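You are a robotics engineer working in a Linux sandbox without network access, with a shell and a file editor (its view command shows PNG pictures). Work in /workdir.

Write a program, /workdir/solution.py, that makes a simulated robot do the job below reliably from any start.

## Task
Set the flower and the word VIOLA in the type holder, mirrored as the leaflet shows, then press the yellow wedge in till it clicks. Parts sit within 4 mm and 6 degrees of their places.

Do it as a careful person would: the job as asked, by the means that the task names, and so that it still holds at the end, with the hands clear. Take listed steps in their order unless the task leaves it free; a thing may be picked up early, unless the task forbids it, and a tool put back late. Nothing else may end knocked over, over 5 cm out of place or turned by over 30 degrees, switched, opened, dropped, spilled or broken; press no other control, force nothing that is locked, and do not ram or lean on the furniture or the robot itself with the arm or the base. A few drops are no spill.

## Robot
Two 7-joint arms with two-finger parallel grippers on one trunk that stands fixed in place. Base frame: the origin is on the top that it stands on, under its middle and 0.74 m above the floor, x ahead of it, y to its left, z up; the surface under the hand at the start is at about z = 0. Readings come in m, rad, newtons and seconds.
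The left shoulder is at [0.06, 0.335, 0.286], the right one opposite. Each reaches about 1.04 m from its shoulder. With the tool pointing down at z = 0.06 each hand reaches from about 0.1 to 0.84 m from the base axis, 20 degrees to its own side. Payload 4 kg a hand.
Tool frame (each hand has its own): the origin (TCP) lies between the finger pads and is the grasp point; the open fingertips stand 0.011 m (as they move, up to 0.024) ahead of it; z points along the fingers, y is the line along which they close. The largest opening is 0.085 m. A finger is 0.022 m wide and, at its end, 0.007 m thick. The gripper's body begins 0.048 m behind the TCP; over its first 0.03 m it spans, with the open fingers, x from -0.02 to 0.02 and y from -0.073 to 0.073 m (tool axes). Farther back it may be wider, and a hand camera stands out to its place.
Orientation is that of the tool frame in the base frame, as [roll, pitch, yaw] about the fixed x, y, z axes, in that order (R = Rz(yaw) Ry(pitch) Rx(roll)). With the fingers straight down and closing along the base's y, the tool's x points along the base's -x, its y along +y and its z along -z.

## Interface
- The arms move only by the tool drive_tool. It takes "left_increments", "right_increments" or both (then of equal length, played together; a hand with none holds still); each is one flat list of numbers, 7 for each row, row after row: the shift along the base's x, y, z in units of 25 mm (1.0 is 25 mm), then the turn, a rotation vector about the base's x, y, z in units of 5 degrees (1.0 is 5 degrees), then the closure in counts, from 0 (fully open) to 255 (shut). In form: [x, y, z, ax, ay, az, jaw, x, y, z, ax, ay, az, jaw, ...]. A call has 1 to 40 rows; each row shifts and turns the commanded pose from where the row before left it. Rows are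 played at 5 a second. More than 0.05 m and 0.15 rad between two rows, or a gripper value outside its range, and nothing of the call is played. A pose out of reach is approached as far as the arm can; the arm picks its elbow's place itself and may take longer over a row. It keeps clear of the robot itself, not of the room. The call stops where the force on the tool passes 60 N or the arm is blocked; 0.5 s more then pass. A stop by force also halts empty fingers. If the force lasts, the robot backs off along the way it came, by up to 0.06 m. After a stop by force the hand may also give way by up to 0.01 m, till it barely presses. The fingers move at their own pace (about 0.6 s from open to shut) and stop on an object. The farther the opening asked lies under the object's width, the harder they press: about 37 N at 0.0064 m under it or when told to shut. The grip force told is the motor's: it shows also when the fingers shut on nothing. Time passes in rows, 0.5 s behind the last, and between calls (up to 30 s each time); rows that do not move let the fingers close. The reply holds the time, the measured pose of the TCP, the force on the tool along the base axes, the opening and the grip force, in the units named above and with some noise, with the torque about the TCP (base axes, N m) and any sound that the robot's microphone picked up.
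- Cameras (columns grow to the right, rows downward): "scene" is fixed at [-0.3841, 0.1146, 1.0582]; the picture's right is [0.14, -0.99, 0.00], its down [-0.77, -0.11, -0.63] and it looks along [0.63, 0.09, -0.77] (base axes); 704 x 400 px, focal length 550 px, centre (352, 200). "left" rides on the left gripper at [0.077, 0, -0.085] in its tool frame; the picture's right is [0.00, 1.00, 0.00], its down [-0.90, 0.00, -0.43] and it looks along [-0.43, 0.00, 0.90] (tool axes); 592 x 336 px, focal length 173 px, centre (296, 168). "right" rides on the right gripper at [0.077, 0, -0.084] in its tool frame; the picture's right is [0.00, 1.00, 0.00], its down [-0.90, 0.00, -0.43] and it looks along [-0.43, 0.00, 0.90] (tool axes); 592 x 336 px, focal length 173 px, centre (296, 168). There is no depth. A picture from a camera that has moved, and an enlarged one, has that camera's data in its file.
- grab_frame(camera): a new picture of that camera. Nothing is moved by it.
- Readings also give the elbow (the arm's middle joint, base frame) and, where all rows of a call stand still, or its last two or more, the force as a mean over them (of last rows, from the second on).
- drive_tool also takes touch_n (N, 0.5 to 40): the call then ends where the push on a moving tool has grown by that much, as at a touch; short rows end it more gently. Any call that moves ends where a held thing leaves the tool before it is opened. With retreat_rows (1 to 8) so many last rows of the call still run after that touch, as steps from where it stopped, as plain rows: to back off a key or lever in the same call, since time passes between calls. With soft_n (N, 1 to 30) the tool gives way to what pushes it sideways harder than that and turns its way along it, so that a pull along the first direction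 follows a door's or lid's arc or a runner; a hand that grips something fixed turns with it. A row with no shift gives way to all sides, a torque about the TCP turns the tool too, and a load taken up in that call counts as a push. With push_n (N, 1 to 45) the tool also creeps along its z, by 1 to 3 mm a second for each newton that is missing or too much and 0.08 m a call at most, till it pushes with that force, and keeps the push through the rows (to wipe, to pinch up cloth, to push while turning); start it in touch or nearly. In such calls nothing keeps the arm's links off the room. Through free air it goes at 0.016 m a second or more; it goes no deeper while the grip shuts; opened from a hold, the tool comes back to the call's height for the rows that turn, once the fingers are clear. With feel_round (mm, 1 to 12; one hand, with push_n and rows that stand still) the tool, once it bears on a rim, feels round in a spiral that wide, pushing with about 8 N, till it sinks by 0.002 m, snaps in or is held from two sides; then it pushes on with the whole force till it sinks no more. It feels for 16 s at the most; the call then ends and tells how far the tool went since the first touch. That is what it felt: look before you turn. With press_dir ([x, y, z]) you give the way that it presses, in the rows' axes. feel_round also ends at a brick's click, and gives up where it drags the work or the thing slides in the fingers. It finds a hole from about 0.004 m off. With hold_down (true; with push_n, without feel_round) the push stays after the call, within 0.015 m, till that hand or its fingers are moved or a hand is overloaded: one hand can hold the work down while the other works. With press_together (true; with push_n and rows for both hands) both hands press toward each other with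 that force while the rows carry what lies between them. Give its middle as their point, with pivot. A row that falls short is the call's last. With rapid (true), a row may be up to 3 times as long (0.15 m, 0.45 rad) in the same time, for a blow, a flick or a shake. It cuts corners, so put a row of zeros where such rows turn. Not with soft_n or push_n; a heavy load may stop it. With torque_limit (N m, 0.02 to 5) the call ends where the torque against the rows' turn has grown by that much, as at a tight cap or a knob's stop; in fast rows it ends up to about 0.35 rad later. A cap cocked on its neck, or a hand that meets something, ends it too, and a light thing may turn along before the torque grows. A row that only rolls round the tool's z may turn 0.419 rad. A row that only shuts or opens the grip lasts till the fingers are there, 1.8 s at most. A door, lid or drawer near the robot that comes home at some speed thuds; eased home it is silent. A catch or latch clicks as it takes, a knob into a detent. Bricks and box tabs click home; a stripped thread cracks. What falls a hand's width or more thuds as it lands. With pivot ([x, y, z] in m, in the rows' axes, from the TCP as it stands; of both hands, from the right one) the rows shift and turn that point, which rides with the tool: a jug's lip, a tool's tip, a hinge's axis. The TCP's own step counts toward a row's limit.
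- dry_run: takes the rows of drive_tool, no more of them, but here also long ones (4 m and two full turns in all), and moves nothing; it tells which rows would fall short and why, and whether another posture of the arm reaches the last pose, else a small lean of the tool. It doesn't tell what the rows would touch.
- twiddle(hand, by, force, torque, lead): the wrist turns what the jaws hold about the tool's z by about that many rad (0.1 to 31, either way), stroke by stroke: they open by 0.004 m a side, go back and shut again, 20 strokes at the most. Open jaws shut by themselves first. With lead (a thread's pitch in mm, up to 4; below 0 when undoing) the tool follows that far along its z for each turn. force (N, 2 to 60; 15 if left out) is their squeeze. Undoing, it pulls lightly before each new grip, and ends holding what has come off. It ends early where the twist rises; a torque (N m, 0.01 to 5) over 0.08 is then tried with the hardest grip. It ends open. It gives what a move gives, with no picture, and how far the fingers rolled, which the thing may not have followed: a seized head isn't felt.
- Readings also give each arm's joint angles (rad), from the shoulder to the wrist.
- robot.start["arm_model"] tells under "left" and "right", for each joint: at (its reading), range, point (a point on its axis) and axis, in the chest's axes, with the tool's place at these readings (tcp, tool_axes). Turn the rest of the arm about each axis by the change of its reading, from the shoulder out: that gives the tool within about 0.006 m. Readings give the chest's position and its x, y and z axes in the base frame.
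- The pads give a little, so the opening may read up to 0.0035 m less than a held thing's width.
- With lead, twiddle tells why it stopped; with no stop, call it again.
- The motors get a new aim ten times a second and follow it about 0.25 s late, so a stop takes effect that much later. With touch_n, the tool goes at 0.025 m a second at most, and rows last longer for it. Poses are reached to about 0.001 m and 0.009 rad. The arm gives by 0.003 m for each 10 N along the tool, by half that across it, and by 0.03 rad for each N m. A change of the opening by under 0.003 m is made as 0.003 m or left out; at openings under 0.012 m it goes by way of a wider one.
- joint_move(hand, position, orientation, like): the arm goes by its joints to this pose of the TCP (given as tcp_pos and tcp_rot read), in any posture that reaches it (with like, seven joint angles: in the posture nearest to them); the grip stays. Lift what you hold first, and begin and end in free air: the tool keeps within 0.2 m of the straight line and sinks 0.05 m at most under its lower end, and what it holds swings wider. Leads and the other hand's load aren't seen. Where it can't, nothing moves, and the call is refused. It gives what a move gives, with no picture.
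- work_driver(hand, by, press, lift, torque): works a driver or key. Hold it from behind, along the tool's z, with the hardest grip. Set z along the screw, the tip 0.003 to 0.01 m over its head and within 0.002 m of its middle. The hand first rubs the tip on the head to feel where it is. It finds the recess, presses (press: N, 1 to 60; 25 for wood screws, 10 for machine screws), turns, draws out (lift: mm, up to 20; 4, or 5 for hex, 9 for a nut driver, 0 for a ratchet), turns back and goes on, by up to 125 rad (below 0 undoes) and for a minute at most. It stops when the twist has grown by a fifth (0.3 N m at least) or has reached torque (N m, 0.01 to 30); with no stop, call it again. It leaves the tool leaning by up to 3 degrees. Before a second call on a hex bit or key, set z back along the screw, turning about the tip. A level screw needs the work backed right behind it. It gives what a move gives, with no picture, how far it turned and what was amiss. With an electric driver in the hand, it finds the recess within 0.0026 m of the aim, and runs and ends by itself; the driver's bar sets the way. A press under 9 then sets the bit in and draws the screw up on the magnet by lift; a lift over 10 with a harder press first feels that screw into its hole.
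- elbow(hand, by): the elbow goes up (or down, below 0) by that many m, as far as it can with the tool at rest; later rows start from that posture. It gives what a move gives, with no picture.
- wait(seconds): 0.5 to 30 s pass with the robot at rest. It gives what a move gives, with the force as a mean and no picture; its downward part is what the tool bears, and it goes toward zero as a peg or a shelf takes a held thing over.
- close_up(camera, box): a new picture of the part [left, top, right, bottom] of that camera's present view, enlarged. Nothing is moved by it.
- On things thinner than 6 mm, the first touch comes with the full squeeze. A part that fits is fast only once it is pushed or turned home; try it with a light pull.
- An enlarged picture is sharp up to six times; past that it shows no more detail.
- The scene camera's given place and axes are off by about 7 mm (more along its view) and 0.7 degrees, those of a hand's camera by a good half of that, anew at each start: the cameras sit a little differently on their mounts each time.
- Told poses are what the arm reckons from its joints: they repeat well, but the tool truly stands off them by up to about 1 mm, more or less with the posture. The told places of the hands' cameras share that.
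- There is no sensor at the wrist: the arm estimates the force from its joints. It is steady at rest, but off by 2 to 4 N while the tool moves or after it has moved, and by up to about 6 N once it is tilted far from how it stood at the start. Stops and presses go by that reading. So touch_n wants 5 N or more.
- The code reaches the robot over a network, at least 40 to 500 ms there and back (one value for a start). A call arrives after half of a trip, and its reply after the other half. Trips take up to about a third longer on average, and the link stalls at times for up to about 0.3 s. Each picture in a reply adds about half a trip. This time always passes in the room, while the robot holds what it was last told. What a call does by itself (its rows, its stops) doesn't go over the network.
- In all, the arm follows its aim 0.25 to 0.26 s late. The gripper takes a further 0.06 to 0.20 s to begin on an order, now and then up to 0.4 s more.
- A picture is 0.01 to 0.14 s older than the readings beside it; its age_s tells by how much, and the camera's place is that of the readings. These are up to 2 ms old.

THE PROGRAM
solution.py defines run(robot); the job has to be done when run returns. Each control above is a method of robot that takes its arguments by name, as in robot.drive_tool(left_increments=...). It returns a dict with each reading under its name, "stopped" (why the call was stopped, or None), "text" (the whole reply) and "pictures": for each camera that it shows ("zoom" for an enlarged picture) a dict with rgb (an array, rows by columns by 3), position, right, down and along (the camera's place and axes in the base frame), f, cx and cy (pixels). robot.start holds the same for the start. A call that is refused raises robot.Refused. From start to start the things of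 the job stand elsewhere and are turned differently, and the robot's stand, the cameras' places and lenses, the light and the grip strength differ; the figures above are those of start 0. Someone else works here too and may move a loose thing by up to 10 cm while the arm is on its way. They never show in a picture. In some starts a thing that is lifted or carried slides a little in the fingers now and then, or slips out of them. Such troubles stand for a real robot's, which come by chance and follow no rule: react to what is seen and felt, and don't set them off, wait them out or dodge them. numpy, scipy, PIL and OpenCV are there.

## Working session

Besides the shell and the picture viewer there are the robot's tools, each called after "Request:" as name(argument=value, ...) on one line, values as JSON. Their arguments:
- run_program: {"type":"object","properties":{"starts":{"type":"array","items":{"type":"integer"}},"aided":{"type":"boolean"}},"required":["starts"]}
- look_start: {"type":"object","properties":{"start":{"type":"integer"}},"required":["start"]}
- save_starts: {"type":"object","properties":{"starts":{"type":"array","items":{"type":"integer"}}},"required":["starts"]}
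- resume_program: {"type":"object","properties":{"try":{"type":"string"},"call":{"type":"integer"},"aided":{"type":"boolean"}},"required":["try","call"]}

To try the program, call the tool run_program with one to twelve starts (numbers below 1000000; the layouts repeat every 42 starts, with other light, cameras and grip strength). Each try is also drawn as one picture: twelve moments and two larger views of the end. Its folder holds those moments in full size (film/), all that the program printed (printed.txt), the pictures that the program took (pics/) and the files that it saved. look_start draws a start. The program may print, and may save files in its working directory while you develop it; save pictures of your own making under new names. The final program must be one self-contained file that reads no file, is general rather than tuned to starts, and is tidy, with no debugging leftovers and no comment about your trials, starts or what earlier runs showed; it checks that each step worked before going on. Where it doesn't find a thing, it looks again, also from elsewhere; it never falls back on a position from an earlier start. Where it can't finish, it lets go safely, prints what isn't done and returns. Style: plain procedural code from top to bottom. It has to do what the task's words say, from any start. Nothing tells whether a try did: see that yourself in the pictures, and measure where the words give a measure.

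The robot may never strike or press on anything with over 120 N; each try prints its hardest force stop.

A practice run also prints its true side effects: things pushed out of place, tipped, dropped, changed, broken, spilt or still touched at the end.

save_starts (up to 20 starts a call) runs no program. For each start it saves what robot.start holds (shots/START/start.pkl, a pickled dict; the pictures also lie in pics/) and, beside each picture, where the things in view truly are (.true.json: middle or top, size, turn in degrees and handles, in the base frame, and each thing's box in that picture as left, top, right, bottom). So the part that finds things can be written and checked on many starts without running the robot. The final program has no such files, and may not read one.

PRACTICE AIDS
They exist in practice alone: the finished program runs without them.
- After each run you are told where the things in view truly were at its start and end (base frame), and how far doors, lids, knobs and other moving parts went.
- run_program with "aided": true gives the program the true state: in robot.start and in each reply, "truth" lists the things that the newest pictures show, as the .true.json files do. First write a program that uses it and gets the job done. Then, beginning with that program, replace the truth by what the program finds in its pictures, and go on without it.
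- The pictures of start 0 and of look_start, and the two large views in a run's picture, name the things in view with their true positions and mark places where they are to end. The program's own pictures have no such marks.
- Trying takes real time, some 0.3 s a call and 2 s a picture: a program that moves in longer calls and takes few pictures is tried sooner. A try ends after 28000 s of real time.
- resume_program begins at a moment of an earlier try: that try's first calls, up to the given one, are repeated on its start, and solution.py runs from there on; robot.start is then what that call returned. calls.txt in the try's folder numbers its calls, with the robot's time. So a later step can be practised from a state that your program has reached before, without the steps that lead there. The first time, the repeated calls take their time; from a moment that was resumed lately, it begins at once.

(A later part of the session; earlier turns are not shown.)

Request:
run_program(starts=[2016,2017,2018,2019,2020,2021,2022,2023,2024,2025,2026,2027])

```text
start 2016: the program ran to its end; ended at 364 s after 237 calls; force stops 0; side effects: none; picture: runs/042_start2016/film.png
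truly, at the start (base frame, m): type holder middle [0.308, 0.234, 0.014], turned -132.0 degrees; flower block middle [0.416, 0.234, 0.013], turned 175.0 degrees; letter v block middle [0.363, 0.163, 0.013], turned 55.0 degrees; letter i block middle [0.286, 0.096, 0.013], turned -150.0 degrees; letter o block middle [0.461, 0.166, 0.013], turned 60.0 degrees; letter l block middle [0.185, 0.266, 0.013], turned 13.0 degrees; letter a block middle [0.21, 0.057, 0.013], turned -108.0 degrees; yellow wedge middle [0.374, 0.421, 0.008], turned -67.0 degrees; leaflet middle [0.567, 0.051, 0.133], turned -140.0 degrees; letter t block middle [0.437, 0.397, 0.013], turned -131.0 degrees; letter f block middle [0.14, 0.1, 0.013], turned -141.0 degrees
truly, at the end (base frame, m): type holder middle [0.308, 0.234, 0.014], turned -132.0 degrees; flower block middle [0.27, 0.192, 0.029], turned -132.0 degrees; letter v block middle [0.285, 0.208, 0.029], turned -132.0 degrees; letter i block middle [0.296, 0.22, 0.029], turned -132.0 degrees; letter o block middle [0.307, 0.233, 0.029], turned 48.0 degrees; letter l block middle [0.321, 0.248, 0.029], turned -132.0 degrees; letter a block middle [0.333, 0.263, 0.029], turned -132.0 degrees; yellow wedge middle [0.348, 0.278, 0.031], turned 48.0 degrees
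The line is set and the wedge has clicked.

start 2017: the program ran to its end; ended at 394 s after 245 calls; force stops 0; side effects: none; picture: runs/042_start2017/film.png
truly, at the start (base frame, m): type holder middle [0.293, 0.128, 0.014], turned 37.0 degrees; flower block middle [0.359, 0.335, 0.013], turned 13.0 degrees; letter v block middle [0.2, 0.324, 0.013], turned 129.0 degrees; letter i block middle [0.317, 0.368, 0.013], turned -40.0 degrees; letter o block middle [0.383, 0.252, 0.013], turned 35.0 degrees; letter l block middle [0.239, 0.232, 0.013], turned -123.0 degrees; letter a block middle [0.083, 0.142, 0.013], turned -68.0 degrees; yellow wedge middle [0.23, 0.403, 0.008], turned -9.0 degrees; leaflet middle [0.604, 0.063, 0.133], turned -129.0 degrees; letter t block middle [0.437, 0.398, 0.013], turned -131.0 degrees; letter f block middle [0.14, 0.1, 0.013], turned -141.0 degrees
truly, at the end (base frame, m): type holder middle [0.293, 0.128, 0.014], turned 37.0 degrees; flower block middle [0.338, 0.161, 0.029], turned 37.0 degrees; letter v block middle [0.321, 0.148, 0.029], turned 37.0 degrees; letter i block middle [0.307, 0.139, 0.029], turned -143.0 degrees; letter o block middle [0.294, 0.128, 0.029], turned 37.0 degrees; letter l block middle [0.277, 0.117, 0.029], turned 37.0 degrees; letter a block middle [0.262, 0.105, 0.029], turned 37.0 degrees; yellow wedge middle [0.245, 0.093, 0.031], turned -144.0 degrees
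The A slipped out of the fingers and is sought again.
The line is set and the wedge has clicked.

start 2018: the program ran to its end; ended at 333 s after 224 calls; force stops 0; side effects: none; picture: runs/042_start2018/film.png
truly, at the start (base frame, m): type holder middle [0.153, -0.058, 0.014], turned -92.0 degrees; flower block middle [0.378, -0.002, 0.013], turned -21.0 degrees; letter v block middle [0.257, 0.09, 0.013], turned -11.0 degrees; letter i block middle [0.086, -0.249, 0.013], turned 154.0 degrees; letter o block middle [0.239, -0.258, 0.013], turned -34.0 degrees; letter l block middle [0.157, -0.379, 0.013], turned -145.0 degrees; letter a block middle [0.289, -0.061, 0.013], turned -156.0 degrees; yellow wedge middle [0.238, -0.176, 0.008], turned 0.0 degrees; leaflet middle [0.546, -0.091, 0.133], turned -84.0 degrees; letter t block middle [0.178, 0.14, 0.013], turned -86.0 degrees; letter f block middle [0.178, -0.28, 0.013], turned -96.0 degrees
truly, at the end (base frame, m): type holder middle [0.153, -0.058, 0.014], turned -92.0 degrees; flower block middle [0.15, -0.115, 0.029], turned -92.0 degrees; letter v block middle [0.151, -0.093, 0.029], turned -92.0 degrees; letter i block middle [0.152, -0.077, 0.029], turned 88.0 degrees; letter o block middle [0.152, -0.059, 0.029], turned -92.0 degrees; letter l block middle [0.153, -0.039, 0.029], turned -92.0 degrees; letter a block middle [0.154, -0.02, 0.029], turned -92.0 degrees; yellow wedge middle [0.155, 0.001, 0.031], turned 88.0 degrees
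The line is set and the wedge has clicked.

start 2019: the program ran to its end; ended at 330 s after 229 calls; force stops 0; side effects: none; picture: runs/042_start2019/film.png
truly, at the start (base frame, m): type holder middle [0.14, 0.035, 0.014], turned -89.0 degrees; flower block middle [0.181, 0.292, 0.013], turned -130.0 degrees; letter v block middle [0.243, 0.071, 0.013], turned 16.0 degrees; letter i block middle [0.23, 0.001, 0.013], turned -117.0 degrees; letter o block middle [0.367, 0.179, 0.013], turned -47.0 degrees; letter l block middle [0.272, -0.189, 0.013], turned 74.0 degrees; letter a block middle [0.163, -0.108, 0.013], turned 92.0 degrees; yellow wedge middle [0.38, 0.118, 0.008], turned -131.0 degrees; leaflet middle [0.548, -0.03, 0.133], turned -85.0 degrees; letter f block middle [0.228, -0.23, 0.013], turned -96.0 degrees; letter t block middle [0.228, 0.19, 0.013], turned -86.0 degrees
truly, at the end (base frame, m): type holder middle [0.14, 0.035, 0.014], turned -89.0 degrees; flower block middle [0.141, -0.022, 0.029], turned -89.0 degrees; letter v block middle [0.141, 0.0, 0.029], turned -89.0 degrees; letter i block middle [0.14, 0.016, 0.029], turned -89.0 degrees; letter o block middle [0.14, 0.034, 0.029], turned -89.0 degrees; letter l block middle [0.14, 0.054, 0.029], turned -89.0 degrees; letter a block middle [0.139, 0.073, 0.029], turned -89.0 degrees; yellow wedge middle [0.139, 0.094, 0.031], turned 91.0 degrees
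The line is set and the wedge has clicked.

start 2020: the program ran to its end; ended at 413 s after 238 calls; force stops 0; side effects: none; picture: runs/042_start2020/film.png
truly, at the start (base frame, m): type holder middle [0.19, 0.112, 0.014], turned -96.0 degrees; flower block middle [0.089, 0.121, 0.013], turned -172.0 degrees; letter v block middle [0.35, 0.345, 0.013], turned -35.0 degrees; letter i block middle [0.372, 0.182, 0.013], turned -156.0 degrees; letter o block middle [0.197, 0.272, 0.013], turned 76.0 degrees; letter l block middle [0.302, 0.158, 0.013], turned -27.0 degrees; letter a block middle [0.317, 0.252, 0.013], turned 160.0 degrees; yellow wedge middle [0.092, -0.019, 0.008], turned -1.0 degrees; leaflet middle [0.529, 0.087, 0.133], turned -94.0 degrees; letter f block middle [0.178, -0.08, 0.013], turned -96.0 degrees; letter t block middle [0.178, 0.34, 0.013], turned -86.0 degrees
truly, at the end (base frame, m): type holder middle [0.19, 0.112, 0.014], turned -96.0 degrees; flower block middle [0.184, 0.056, 0.029], turned -96.0 degrees; letter v block middle [0.186, 0.078, 0.029], turned -96.0 degrees; letter i block middle [0.188, 0.094, 0.029], turned -96.0 degrees; letter o block middle [0.189, 0.112, 0.029], turned 84.0 degrees; letter l block middle [0.192, 0.132, 0.029], turned -96.0 degrees; letter a block middle [0.194, 0.151, 0.029], turned -96.0 degrees; yellow wedge middle [0.196, 0.171, 0.031], turned -96.0 degrees
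The O slipped out of the fingers and is sought again.
The line is set and the wedge has clicked.

start 2021: the program ran to its end; ended at 385 s after 209 calls; force stops 0; side effects: none; picture: runs/042_start2021/film.png
truly, at the start (base frame, m): type holder middle [0.32, -0.164, 0.014], turned -180.0 degrees; flower block middle [0.202, -0.022, 0.013], turned -30.0 degrees; letter v block middle [0.194, 0.203, 0.013], turned 4.0 degrees; letter i block middle [0.373, -0.254, 0.013], turned 153.0 degrees; letter o block middle [0.281, -0.002, 0.013], turned -54.0 degrees; letter l block middle [0.256, 0.089, 0.013], turned 79.0 degrees; letter a block middle [0.323, -0.254, 0.013], turned 82.0 degrees; yellow wedge middle [0.079, -0.107, 0.008], turned 145.0 degrees; leaflet middle [0.574, -0.102, 0.133], turned -91.0 degrees; letter f block middle [0.178, -0.28, 0.013], turned -96.0 degrees; letter t block middle [0.178, 0.14, 0.013], turned -86.0 degrees
truly, at the end (base frame, m): type holder middle [0.32, -0.164, 0.014], turned -180.0 degrees; flower block middle [0.264, -0.163, 0.029], turned 180.0 degrees; letter v block middle [0.285, -0.164, 0.029], turned 180.0 degrees; letter i block middle [0.302, -0.164, 0.029], turned 180.0 degrees; letter o block middle [0.319, -0.164, 0.029], turned 0.0 degrees; letter l block middle [0.339, -0.164, 0.029], turned 179.0 degrees; letter a block middle [0.359, -0.164, 0.029], turned 179.0 degrees; yellow wedge middle [0.379, -0.164, 0.031], turned 179.0 degrees
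The line is set and the wedge has clicked.

start 2022: the program ran to its end; ended at 310 s after 210 calls; force stops 0; side effects: none; picture: runs/042_start2022/film.png
truly, at the start (base frame, m): type holder middle [0.271, 0.225, 0.014], turned -134.0 degrees; flower block middle [0.469, 0.221, 0.013], turned 118.0 degrees; letter v block middle [0.407, 0.186, 0.013], turned -90.0 degrees; letter i block middle [0.187, 0.104, 0.013], turned 70.0 degrees; letter o block middle [0.52, 0.317, 0.013], turned 105.0 degrees; letter l block middle [0.233, 0.052, 0.013], turned -87.0 degrees; letter a block middle [0.326, 0.108, 0.013], turned 13.0 degrees; yellow wedge middle [0.202, 0.295, 0.008], turned 55.0 degrees; leaflet middle [0.516, 0.013, 0.133], turned -143.0 degrees; letter f block middle [0.14, 0.1, 0.013], turned -141.0 degrees; letter t block middle [0.437, 0.398, 0.013], turned -131.0 degrees
truly, at the end (base frame, m): type holder middle [0.271, 0.225, 0.014], turned -134.0 degrees; flower block middle [0.232, 0.184, 0.029], turned -134.0 degrees; letter v block middle [0.247, 0.2, 0.029], turned -134.0 degrees; letter i block middle [0.259, 0.211, 0.029], turned 46.0 degrees; letter o block middle [0.271, 0.224, 0.029], turned 46.0 degrees; letter l block middle [0.285, 0.239, 0.029], turned -134.0 degrees; letter a block middle [0.298, 0.253, 0.029], turned -134.0 degrees; yellow wedge middle [0.312, 0.267, 0.031], turned -133.0 degrees
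The line is set and the wedge has clicked.

start 2023: the program ran to its end; ended at 311 s after 200 calls; force stops 0; side effects: none; picture: runs/042_start2023/film.png
truly, at the start (base frame, m): type holder middle [0.223, 0.421, 0.014], turned 51.0 degrees; flower block middle [0.298, 0.248, 0.013], turned 69.0 degrees; letter v block middle [0.438, 0.08, 0.013], turned -115.0 degrees; letter i block middle [0.413, 0.22, 0.013], turned -165.0 degrees; letter o block middle [0.349, 0.126, 0.013], turned 6.0 degrees; letter l block middle [0.303, 0.321, 0.013], turned 86.0 degrees; letter a block middle [0.198, 0.122, 0.013], turned 11.0 degrees; yellow wedge middle [0.126, 0.177, 0.008], turned 147.0 degrees; letter t block middle [0.437, 0.397, 0.013], turned -131.0 degrees; leaflet middle [0.599, 0.02, 0.133], turned -131.0 degrees; letter f block middle [0.14, 0.1, 0.013], turned -141.0 degrees
truly, at the end (base frame, m): type holder middle [0.223, 0.421, 0.014], turned 51.0 degrees; flower block middle [0.259, 0.465, 0.029], turned 51.0 degrees; letter v block middle [0.245, 0.448, 0.029], turned 51.0 degrees; letter i block middle [0.235, 0.435, 0.029], turned -129.0 degrees; letter o block middle [0.224, 0.422, 0.029], turned 51.0 degrees; letter l block middle [0.212, 0.406, 0.029], turned 51.0 degrees; letter a block middle [0.199, 0.391, 0.029], turned 51.0 degrees; yellow wedge middle [0.186, 0.375, 0.031], turned 51.0 degrees
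The line is set and the wedge has clicked.

start 2024: the program ran to its end; ended at 395 s after 216 calls; force stops 0; side effects: none; picture: runs/042_start2024/film.png
truly, at the start (base frame, m): type holder middle [0.275, -0.108, 0.014], turned 137.0 degrees; flower block middle [0.243, 0.113, 0.013], turned -128.0 degrees; letter v block middle [0.042, -0.075, 0.013], turned 117.0 degrees; letter o block middle [0.256, 0.176, 0.013], turned 24.0 degrees; letter l block middle [0.245, -0.296, 0.013], turned 70.0 degrees; letter a block middle [0.224, 0.051, 0.013], turned 118.0 degrees; yellow wedge middle [0.142, 0.071, 0.008], turned 122.0 degrees; leaflet middle [0.539, -0.152, 0.133], turned -94.0 degrees; letter t block middle [0.178, 0.14, 0.013], turned -86.0 degrees
truly, at the end (base frame, m): type holder middle [0.275, -0.108, 0.014], turned 137.0 degrees; flower block middle [0.234, -0.07, 0.029], turned 137.0 degrees; letter v block middle [0.25, -0.084, 0.029], turned 137.0 degrees; letter i block middle [0.262, -0.096, 0.029], turned 138.0 degrees; letter o block middle [0.275, -0.107, 0.029], turned -42.0 degrees; letter l block middle [0.29, -0.121, 0.029], turned 138.0 degrees; letter a block middle [0.304, -0.134, 0.029], turned 138.0 degrees; yellow wedge middle [0.319, -0.148, 0.031], turned -43.0 degrees
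The line is set and the wedge has clicked.

start 2025: the program ran to its end; ended at 337 s after 210 calls; force stops 0; side effects: none; picture: runs/042_start2025/film.png
truly, at the start (base frame, m): type holder middle [0.184, -0.004, 0.014], turned -78.0 degrees; flower block middle [0.385, 0.264, 0.013], turned 57.0 degrees; letter v block middle [0.022, 0.091, 0.013], turned 117.0 degrees; letter i block middle [0.268, -0.159, 0.013], turned -36.0 degrees; letter o block middle [0.082, -0.043, 0.013], turned -65.0 degrees; letter l block middle [0.317, -0.173, 0.013], turned -84.0 degrees; letter a block middle [0.012, -0.121, 0.013], turned 179.0 degrees; yellow wedge middle [0.045, 0.177, 0.008], turned 152.0 degrees; leaflet middle [0.547, -0.023, 0.133], turned -92.0 degrees; letter t block middle [0.178, 0.24, 0.013], turned -86.0 degrees; letter f block middle [0.178, -0.18, 0.013], turned -96.0 degrees
truly, at the end (base frame, m): type holder middle [0.184, -0.004, 0.014], turned -78.0 degrees; flower block middle [0.195, -0.059, 0.029], turned -78.0 degrees; letter v block middle [0.192, -0.038, 0.029], turned -78.0 degrees; letter i block middle [0.188, -0.022, 0.029], turned -78.0 degrees; letter o block middle [0.185, -0.005, 0.029], turned -78.0 degrees; letter l block middle [0.18, 0.015, 0.029], turned -78.0 degrees; letter a block middle [0.177, 0.034, 0.029], turned -78.0 degrees; yellow wedge middle [0.173, 0.054, 0.031], turned 102.0 degrees
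The line is set and the wedge has clicked.

start 2026: the program ran to its end; ended at 399 s after 267 calls; force stops 0; side effects: none; picture: runs/042_start2026/film.png
truly, at the start (base frame, m): type holder middle [0.088, 0.138, 0.014], turned -10.0 degrees; flower block middle [0.28, 0.266, 0.013], turned -37.0 degrees; letter v block middle [0.111, 0.241, 0.013], turned 21.0 degrees; letter i block middle [0.185, -0.143, 0.013], turned 152.0 degrees; letter o block middle [0.237, -0.035, 0.013], turned -134.0 degrees; letter l block middle [0.388, 0.227, 0.013], turned 149.0 degrees; letter a block middle [0.242, 0.05, 0.013], turned -146.0 degrees; yellow wedge middle [0.239, 0.185, 0.008], turned 13.0 degrees; leaflet middle [0.574, 0.071, 0.133], turned -79.0 degrees; letter f block middle [0.228, -0.13, 0.013], turned -96.0 degrees; letter t block middle [0.228, 0.29, 0.013], turned -86.0 degrees
truly, at the end (base frame, m): type holder middle [0.088, 0.138, 0.014], turned -10.0 degrees; flower block middle [0.143, 0.127, 0.029], turned -10.0 degrees; letter v block middle [0.122, 0.132, 0.029], turned -10.0 degrees; letter i block middle [0.106, 0.134, 0.029], turned 170.0 degrees; letter o block middle [0.088, 0.137, 0.029], turned 170.0 degrees; letter l block middle [0.069, 0.141, 0.029], turned -10.0 degrees; letter a block middle [0.05, 0.145, 0.029], turned -10.0 degrees; yellow wedge middle [0.03, 0.149, 0.031], turned -10.0 degrees
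The flower slipped out of the fingers and is sought again.
The line is set and the wedge has clicked.

start 2027: the program ran to its end; ended at 438 s after 269 calls; force stops 0; side effects: none; picture: runs/042_start2027/film.png
truly, at the start (base frame, m): type holder middle [0.188, 0.18, 0.014], turned -90.0 degrees; flower block middle [0.27, 0.185, 0.013], turned 126.0 degrees; letter v block middle [0.161, 0.443, 0.013], turned -169.0 degrees; letter i block middle [0.319, 0.217, 0.013], turned -116.0 degrees; letter o block middle [0.327, 0.15, 0.013], turned 158.0 degrees; letter l block middle [0.286, -0.025, 0.013], turned 77.0 degrees; letter a block middle [0.109, 0.025, 0.013], turned -159.0 degrees; yellow wedge middle [0.088, 0.147, 0.008], turned -152.0 degrees; leaflet middle [0.519, 0.062, 0.133], turned -79.0 degrees; letter f block middle [0.178, -0.03, 0.013], turned -96.0 degrees; letter t block middle [0.178, 0.39, 0.013], turned -86.0 degrees
truly, at the end (base frame, m): type holder middle [0.188, 0.18, 0.014], turned -90.0 degrees; flower block middle [0.188, 0.124, 0.029], turned -90.0 degrees; letter v block middle [0.188, 0.145, 0.029], turned -90.0 degrees; letter i block middle [0.188, 0.162, 0.029], turned -90.0 degrees; letter o block middle [0.188, 0.179, 0.029], turned 90.0 degrees; letter l block middle [0.188, 0.199, 0.029], turned -90.0 degrees; letter a block middle [0.188, 0.218, 0.029], turned -90.0 degrees; yellow wedge middle [0.188, 0.239, 0.031], turned -90.0 degrees
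The line is set and the wedge has clicked.
```

```bash
cd /workdir && sed -n 1,430p solution.py
```

```text
"""Sets the flower and the word VIOLA in the type holder, mirrored, and locks the line with the wedge.

The hand cameras are calibrated on their own finger pads and survey the table. Then one part after
the other is taken, measured in the hand, lowered into the channel and slid up to its neighbour.
A part that cannot go there in one move (it lies on its side, as the wedge does, or no grip suits
both places) is first set down on a free spot of the table and taken again. A part that has slipped
out of the fingers or was moved is sought anew, also on the holder, and goes the same way.

Poses are 4 x 4 matrices and lengths are in metres. The holder's x points to its white dot and its
y to the top of the letters. A part's frame lies in the middle of its body and, once the part is
set, has the holder's axes.
"""
from functools import lru_cache
from itertools import product
from types import SimpleNamespace

import cv2
import numpy as np
from scipy import ndimage
from scipy.spatial import ConvexHull
from scipy.spatial.transform import Rotation

MM, DEG = 0.001, np.pi / 180
UP = np.array([0.0, 0.0, 1.0])

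# The parts: the line from the white dot on, the sizes (with the spare letters), the raised faces.
LINE = ('flower', 'V', 'I', 'O', 'L', 'A', 'wedge')
WIDTHS = {'flower': 22, 'V': 21, 'I': 12, 'O': 23, 'L': 17, 'A': 21.5, 'T': 19, 'F': 16}
HALF = {name: np.array([width / 2, 14, 12]) * MM for name, width in WIDTHS.items()}
HALF['wedge'] = np.array([8, 14, 15]) * MM
REVERSIBLE = ('I', 'O', 'wedge')
RELIEF, STROKE, BEVEL = 3 * MM, 3.5 * MM, 0.25 * MM
FACES = {
    'flower': [[(5.6 * np.sin(a) + 1.2 * np.sin(b), 5.6 * np.cos(a) + 1.2 * np.cos(b))
                for b in np.arange(5) * 90 * DEG] + [(0, 0)] for a in np.arange(5) * 72 * DEG],
    'V': [[(-6.3, 9), (0, -9.2), (6.3, 9)]],
    'I': [[(0, -9), (0, 9)]],
    'O': [[(7.7 * np.cos(a), 8.65 * np.sin(a)) for a in np.arange(17) * 22.5 * DEG]],
    'L': [[(4.7, 9), (4.7, -8.6), (-5, -8.6)]],
    'A': [[(-6.5, -9), (0, 9.2), (6.5, -9)], [(-4, -4.1), (4, -4.1)]],
    'T': [[(-6, 8.6), (6, 8.6)], [(0, 8.6), (0, -9)]],
    'F': [[(4.2, -9), (4.2, 8.6), (-4.6, 8.6)], [(4.2, 0), (-2.3, 0)]],
    'wedge': [],
}

# The holder: the channel's floor, the top of its walls, the face of its brass stop.
FLOOR, RIM, STOP = 16 * MM, 27 * MM, 67 * MM

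# The robot. Balls (x, y, z, radius in the tool frame) wrap the gripper; a finger's y counts from its pad.
HANDS = ('left', 'right')
OPEN, TIP, PAD = 85.1 * MM, 23.5 * MM, 11 * MM
FINGER_BALLS = np.array([(x, y, z, r) for x in (-7, 0, 7) for y, z, r in ((3.5, 19, 5), (5, 11, 6), (6, 2, 7))]
                        + [(0, 6, -10, 13), (0, 13, -24, 17), (0, 22, -48, 21), (0, 30, -73, 22)]) * MM
BODY_BALLS = np.array([(0, 0, -72, 32), (81, 0, -99, 20), (55, 0, -115, 12), (-40, 0, -100, 26), (56, 22, -150, 26),
                       (56, -22, -150, 26)] + [(0, 0, z, 42) for z in (-115, -150, -190, -230, -270)]) * MM
PARK = np.array([0, -0.3, 0, 1.2, 0, 1.7, 0])
LOOKOUTS = np.array([[0, -0.1, 0, 1.35, 0, 1.9, 0], [0.7, -0.1, 0, 1.7, 0, 1.7, 0], [-0.5, -0.2, 0, 1.7, 0, 1.8, 0],
                     [0.5, 0.1, 0, 1.6, 0, 2.0, 1.5], [0.3, -0.2, 0, 1.9, 0, 1.6, -1.5]])
MOUNT = np.array([[0, -0.9026, -0.4305, 0.077], [1, 0, 0, 0], [0, -0.4305, 0.9026, -0.085], [0, 0, 0, 1]])

# Handling: the height of the look before each descent, the height from which that goes straight down,
# the play of the open jaws, and the gap left to the neighbour when a block is lowered.
HOVER, PLUNGE, PLAY, STANDOFF = 80 * MM, 33 * MM, 9 * MM, 6 * MM

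# The time in seconds after which no further attempt is begun.
PATIENCE = 2000

# The map of the room, the heights of what stands in it, and how far at least the leaflet leans back.
CELL, CORNER, CELLS = 0.01, np.array([-1.0, -1.5]), (240, 300)
LOW_THINGS, TALL_THINGS, LEAN = 0.066, 0.28, 0.45

# What a pixel can show, and how well that (columns) suits what should be there (rows).
TABLE, WOOD, RED, YELLOW, OTHER = range(5)
WARM = (WOOD, RED, YELLOW)
LIKENESS = np.array([[1, 0, -1, 0, 0.5], [0, 1, -0.5, 0, 0.5], [-5, -9, 10, -9, 0.5], [0, 0.5, -1, 1, 0.5]])

JOB = SimpleNamespace()


class Trouble(Exception):
    """The job cannot go on."""


# ---------------------------------------------------------------- geometry

def about(axis, angle):
    """Rotation matrices about the x, y or z axis (0, 1, 2), for one angle or an array of them."""
    cos, sin = np.cos(angle), np.sin(angle)
    matrix = np.zeros(np.shape(angle) + (3, 3))
    i, j = (axis + 1) % 3, (axis + 2) % 3
    matrix[..., axis, axis], matrix[..., i, i], matrix[..., j, j] = 1, cos, cos
    matrix[..., i, j], matrix[..., j, i] = -sin, sin
    return matrix


def pose_of(rotation=np.eye(3), position=(0, 0, 0)):
    pose = np.zeros(np.broadcast_shapes(np.shape(rotation)[:-2], np.shape(position)[:-1]) + (4, 4))
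    pose[..., :3, :3], pose[..., :3, 3], pose[..., 3, 3] = rotation, position, 1
    return pose


def twist(offset):
    """The pose of a shift and a rotation vector, given as six numbers."""
    return pose_of(Rotation.from_rotvec(offset[3:]).as_matrix(), offset[:3])


def shifted(pose, shift):
    return pose_of(pose[:3, :3], pose[:3, 3] + shift)


def apply(pose, points):
    return points @ pose[..., :3, :3].swapaxes(-1, -2) + pose[..., None, :3, 3]


def between(first, second):
    """The second pose as seen from the first."""
    return np.linalg.inv(first) @ second


def apart(first, second):
    """The distance and the angle between two poses."""
    change = between(first, second)
    return np.linalg.norm(change[:3, 3]), Rotation.from_matrix(change[:3, :3]).magnitude()


def close_to(first, second, distance, angle):
    return np.less(apart(first, second), (distance, angle)).all()


def grid(*axes):
    return np.stack(np.meshgrid(*axes, indexing='ij'), -1)


def solid(pose, half, rounding=0.0):
    """A box with rounded edges; with a half size of zero across, it is a rod or a ball."""
    return np.linalg.inv(pose), np.array(half, float), rounding


def gaps_to(solids, points):
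    """The distance from each point to the nearest of the solids."""
    nearest = np.full(points.shape[:-1], np.inf)
    for inverse, half, rounding in solids:
        outside = np.maximum(np.abs(apply(inverse, points)) - half, 0)
        nearest = np.minimum(nearest, np.linalg.norm(outside, axis=-1) - rounding)
    return nearest


# ---------------------------------------------------------------- the arms

def read_arm(model, chest):
    """An arm's joints as they lie when it points straight up, their senses and their ranges."""
    points, axes = np.vstack([model['point'], model['tcp']]), np.array(model['axis'], float)
    for i in range(7):
        back = Rotation.from_rotvec(-axes[i] * model['at'][i]).as_matrix()
        points[i + 1:] = (points[i + 1:] - points[i]) @ back.T + points[i]
        axes[i + 1:] = axes[i + 1:] @ back.T
    return SimpleNamespace(points=points + chest, sense=np.sign(axes.sum(1)), range=np.array(model['range']))


def link_frames(hand, joints):
    """For each posture, the frames of the seven joints and of the tool."""
    arm = JOB.arms[hand]
    angles = np.atleast_2d(joints) * arm.sense
    rotation, position, frames = np.eye(3), arm.points[0], []
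    for i in range(7):
        rotation = rotation @ about(1 if i % 2 else 2, angles[:, i])
        frames.append(pose_of(rotation, position))
        position = position + rotation @ (arm.points[i + 1] - arm.points[i])
    return np.stack(frames + [pose_of(rotation @ about(2, np.pi), position)], 1)


def settle(hand, joints, goal):
    """Bend each posture as little as is needed to put the tool at the goal; also tells which got there."""
    for _ in range(3):
        frames = link_frames(hand, joints)
        axes = np.stack([frames[:, i, :3, 1 if i % 2 else 2] for i in range(7)], 1) * JOB.arms[hand].sense[:, None]
        slopes = np.concatenate([np.cross(axes, frames[:, 7:, :3, 3] - frames[:, :7, :3, 3]), 0.3 * axes], 2)
        turn = 0.5 * np.cross(frames[:, 7, :3, :3], goal[:3, :3], axis=-2).sum(-1)
        miss = np.concatenate([goal[:3, 3] - frames[:, 7, :3, 3], 0.3 * turn], 1)
        square = slopes.transpose(0, 2, 1) @ slopes + 1e-4 * np.eye(6)
        joints = joints + (slopes @ np.linalg.solve(square, miss[..., None]))[..., 0]
    return joints, np.linalg.norm(miss, axis=1) < 3 * MM


def joint_room(hand, joints):
    """How far each posture is from the nearest end of a joint."""
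    ends = JOB.arms[hand].range
    return np.minimum(joints - ends[:, 0], ends[:, 1] - joints).min(1)


def ball_joint_angles(rotation, side):
    """The turns about z, y and z that make up each rotation, with the middle one to the given side."""
    return np.column_stack([np.arctan2(side * rotation[:, 1, 2], side * rotation[:, 0, 2]),
                            side * np.arccos(np.clip(rotation[:, 2, 2], -1, 1)),
                            np.arctan2(side * rotation[:, 2, 1], -side * rotation[:, 2, 0])])


def postures(hand, goal):
    """The postures that put the tool at the goal, with the elbow swung round in steps."""
    arm = JOB.arms[hand]
    upper, fore, last = np.diff(arm.points[1::2, 2])
    span = goal[:3, 3] - last * goal[:3, 2] - [*arm.points[0, :2], arm.points[1, 2]]
    reach = np.linalg.norm(span)
    if not upper - fore < reach < upper + fore - 0.01:
        return np.zeros((0, 7))
    bend = np.arccos((reach ** 2 - upper ** 2 - fore ** 2) / (2 * upper * fore))
    lift = np.arctan2(fore * np.sin(bend), upper + fore * np.cos(bend))
    shoulder = (about(2, np.arctan2(span[1], span[0])) @ about(1, np.arccos(span[2] / reach))
                @ about(2, np.arange(-84, 85, 12) * DEG) @ about(1, -lift))
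    wrist = (shoulder @ about(1, bend)).transpose(0, 2, 1) @ goal[:3, :3] @ about(2, np.pi)
    joints = np.vstack([np.column_stack([ball_joint_angles(shoulder, a), np.full(len(shoulder), bend),
                                         ball_joint_angles(wrist, b)]) for a, b in product((1, -1), (1, -1))])
    joints, there = settle(hand, joints * arm.sense, goal)
    return joints[there & (joint_room(hand, joints) > 0.04)]


def tool_balls(gap):
    fingers = FINGER_BALLS + [0, gap / 2, 0, 0]
    return np.vstack([fingers, fingers * [1, -1, 1, 1], BODY_BALLS])


def rod(start, end, radius):
    along = np.subtract(end, start)
    rotation = Rotation.align_vectors([along], [UP])[0].as_matrix()
    return solid(pose_of(rotation, start + along / 2), (0, 0, np.linalg.norm(along) / 2), radius)


def robot_solids(other, joints):
    """What an arm has to keep clear of: the mast, both arm bases and the other arm in this posture."""
    solids = [rod((0, 0, 0), (0, 0, 0.05), 0.047), solid(pose_of(position=(-0.02, 0, 0.097)), (0.09, 0.026, 0.009)),
              rod((-0.005, 0, 0.1), (-0.2, 0, 1), 0.02)]
    for arm in JOB.arms.values():
        shoulder = np.array([*arm.points[0, :2], arm.points[1, 2]])
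        solids += [rod(shoulder * [1, 1, 0], shoulder, 0.048), solid(pose_of(position=shoulder), (0, 0, 0), 0.07)]
    corners = link_frames(other, joints)[0, 1::2, :3, 3]
    return solids + [rod(*corners[i:i + 2], radius) for i, radius in enumerate((0.07, 0.07, 0.1))]


def on_map(layer, points):
    cells = np.clip(((points[..., :2] - CORNER) / CELL).astype(int), 0, np.array(CELLS) - 1)
    return layer[cells[..., 0], cells[..., 1]]


def room_round(centres, radii, floor):
    """For each set of balls, the room beyond the safety margins to the walls, tall things and the floor given.

    The margin to tall things fades towards the table, so that a part at the leaflet's foot can be taken.
    """
    heights = centres[..., 2] - radii
    margins = np.clip(heights / 10, 0, 0.008)
    feet = centres - LEAN * np.minimum(centres[..., 2:], TALL_THINGS) * JOB.back
    to_tall = np.maximum(on_map(JOB.to_tall, centres), on_map(JOB.to_tall, feet) / np.hypot(1, LEAN))
    return np.stack([on_map(JOB.to_wall, centres) - radii - 0.01,
                     np.maximum(to_tall - radii, heights - TALL_THINGS) - margins, heights - floor], -1).min(-2)


def clearance(hand, joints, gap, floor, robot):
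    """For each posture, the room beyond the safety margins; below 0 it is not safe.

    The columns tell it for the robot, the arm itself, the walls, tall things and the floor given.
    """
    frames, balls = link_frames(hand, joints), tool_balls(gap)
    shoulder, elbow, wrist = (frames[:, i, None, :3, 3] for i in (1, 3, 5))
    steps = np.linspace(0.25, 1, 4)[:, None]
    tool = apply(frames[:, 7], balls[:, :3])
    centres = np.concatenate([shoulder + (elbow - shoulder) * steps[1:], elbow + (wrist - elbow) * steps, tool], 1)
    radii = np.concatenate([[0.065, 0.07, 0.09, 0.07, 0.06, 0.055, 0.06], balls[:, 3]])
    upper_arm = [solid(frames[:, 2], (0, 0, 0.21), 0.05)]
    return np.column_stack([(gaps_to(robot, centres) - radii).min(1) - 0.006,
                            (gaps_to(upper_arm, tool) - balls[:, 3]).min(1) - 0.006, room_round(centres, radii, floor)])


def route(hand, goal, attempt):
    """Postures to pass through on the way to a goal posture, or None.

    Each attempt gives another way; the first ones keep the widest berth from walls and tall things.
    """
    def room(joints):
        return clearance(hand, joints, gap_of(hand), LOW_THINGS, robot)

    def free(first, last):
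        way = room(np.linspace(first, last, int(np.abs(last - first).max() / 0.03) + 2))
        return (way >= np.minimum(way[[0, -1]].min(0), berth) - 3 * MM).all()

    start, robot = joints_of(hand), robot_solids(other_hand(hand), joints_of(other_hand(hand)))
    berth = np.array([0, 0, 0.01, 0.03, 0]) / (1 + attempt // 2)
    if room(goal).min() < min(room(PARK).min(), 0) - 3 * MM:
        return None
    if attempt % 2 == 0 and free(start, goal):
        return [goal]
    middle, random = (start + goal) / 2, np.random.default_rng(attempt)
    vias = middle + random.uniform(0, 0.9, (600, 1)) * (PARK - middle + random.normal(0, 0.7, (600, 7)))
    vias = vias[(joint_room(hand, vias) > 0.1) & (room(vias) > berth + 0.02).all(1)]
    firsts, lasts = [], []
    for via in vias[np.argsort(np.linalg.norm(vias - start, axis=1) + np.linalg.norm(vias - goal, axis=1))]:
        from_start, to_goal = free(start, via), free(via, goal)
        if from_start and to_goal:
            return [via, goal]
        firsts, lasts = firsts + [via] * int(from_start), lasts + [via] * int(to_goal)
    return next(([first, last, goal] for first, last in product(firsts[:15], lasts[:15]) if free(first, last)), None)


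# ---------------------------------------------------------------- moving

def other_hand(hand):
    return HANDS[1 - HANDS.index(hand)]


def joints_of(hand):
    return np.array(JOB.reading[hand + '_joint angles'])


def gap_of(hand):
    return JOB.reading[hand + '_finger_gap']


def tool_pose(hand):
    rotation = Rotation.from_euler('xyz', JOB.reading[hand + '_tcp_rot']).as_matrix()
    return pose_of(rotation, JOB.reading[hand + '_tcp_pos'])


def note_move(hand, reply, goal):
    """Keep the readings after a move, and the pose that the next rows start from; tells how far the goal still is."""
    JOB.reading = reply
    JOB.clicked |= 'snap' in reply['text'] or 'heard: click' in reply['text']
    miss = apart(tool_pose(hand), goal)[0]
    JOB.aims[hand] = tool_pose(hand) if reply['stopped'] or miss > 4 * MM else goal
    return miss


def rows_to(hand, goal, step):
    """The rows of drive_tool for a straight move to the goal."""
    now = JOB.aims[hand]
    shift, turn = goal[:3, 3] - now[:3, 3], Rotation.from_matrix(goal[:3, :3] @ now[:3, :3].T).as_rotvec()
    count = int(max(min(np.linalg.norm(shift) / step, 35), np.linalg.norm(turn) / 0.1)) + 1
    return np.r_[shift / count / 0.025, turn / count / (5 * DEG), JOB.closure[hand]].tolist() * count


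def drive(hand, goal, step=0.02, **options):
    """Move the tool straight to the goal; tells how far from it the tool stopped."""
    return note_move(hand, JOB.robot.drive_tool(**{hand + '_increments': rows_to(hand, goal, step)}, **options), goal)


def in_reach(hand, goal):
    return 'fall short' not in JOB.robot.dry_run(**{hand + '_increments': rows_to(hand, goal, 0.02)})['text']


def set_jaws(hand, gap):
    closure = round(255 * (1 - gap / OPEN))
    if closure != JOB.closure[hand]:
        JOB.closure[hand] = closure
        note_move(hand, JOB.robot.drive_tool(**{hand + '_increments': [0, 0, 0, 0, 0, 0, closure]}), JOB.aims[hand])


def follow(hand, way):
    """Take the arm through some postures, in hops short enough to stay on the checked way."""
    for via in way:
        start = joints_of(hand)
        hops = int(np.abs((via - start) * [1, 1, 1, 1, 1, 1, 0.6]).max()) + 1
        for joints in np.linspace(start, via, hops + 1)[1:]:
            pose = link_frames(hand, joints)[0, 7]
            reply = JOB.robot.joint_move(hand=hand, position=pose[:3, 3].tolist(), like=joints.tolist(),
                                         orientation=Rotation.from_matrix(pose[:3, :3]).as_euler('xyz').tolist())
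            if note_move(hand, reply, pose) > 0.01 or reply['stopped']:
                return False
    return True


def travel(hand, goal):
    """Take the arm to a goal posture, by another way if one is refused; tells whether it got there."""
    if np.abs(joints_of(hand) - goal).max() < 0.03:
        return True
    for way in filter(None, (route(hand, goal, attempt) for attempt in range(6))):
        try:
            return follow(hand, way)
        except JOB.robot.Refused:
            continue
    return False


def rise(hand, height):
    """Lift the tool straight up until it is at least so high."""
    now = JOB.aims[hand]
    if now[2, 3] < height - 2 * MM:
        drive(hand, shifted(now, (height - now[2, 3]) * UP))


def above(pose):
    """Where the tool waits over a pose: straight above it, unless that is too near to the mast."""
    outward = pose[:3, 3] * [1, 1, 0]
    return shifted(pose, HOVER * UP + outward * max(0.125 / np.linalg.norm(outward) - 1, 0))


def retreat(hand, low):
    """Go back from a low pose to where the tool waits over it."""
    rise(hand, low[2, 3] + PLUNGE)
    drive(hand, above(low))


def park(hand):
    """Take a hand out of the other one's way; tells whether it got there."""
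    rise(hand, 0.1)
    return travel(hand, PARK)


# ---------------------------------------------------------------- the cameras

def look(hand, box=None):
    """A picture of a hand's camera, whole or enlarged, with the poses of the camera and of the tool."""
    if box is None:
        picture = JOB.robot.grab_frame(camera=hand)['pictures'][hand]
    else:
        picture = JOB.robot.close_up(camera=hand, box=[round(float(edge)) for edge in box])['pictures']['zoom']
    axes = np.column_stack([picture['right'], picture['down'], picture['along']])
    tool = pose_of(Rotation.from_matrix(axes @ MOUNT[:3, :3].T).as_matrix(), JOB.reading[hand + '_tcp_pos'])
    return SimpleNamespace(hand=hand, rgb=picture['rgb'], tool=tool, pose=tool @ JOB.mounts[hand], f=picture['f'],
                           centre=np.array([picture['cx'], picture['cy']]))


def look_at(hand, point, width):
    """A picture enlarged so that it spans about this width at the point."""
    lens = JOB.robot.start['pictures'][hand]
    size = np.array(lens['rgb'].shape[1::-1])
    seen = apply(np.linalg.inv(tool_pose(hand) @ JOB.mounts[hand]), point)[0]
    half = size / 2 * np.clip(lens['f'] * width * np.linalg.norm(seen) / seen[2] ** 2 / size[0], 1 / 6, 1)
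    middle = np.clip([lens['cx'], lens['cy']] + lens['f'] * seen[:2] / seen[2], half, size - half)
    return look(hand, [*(middle - half), *(middle + half)])


def project(view, points):
```

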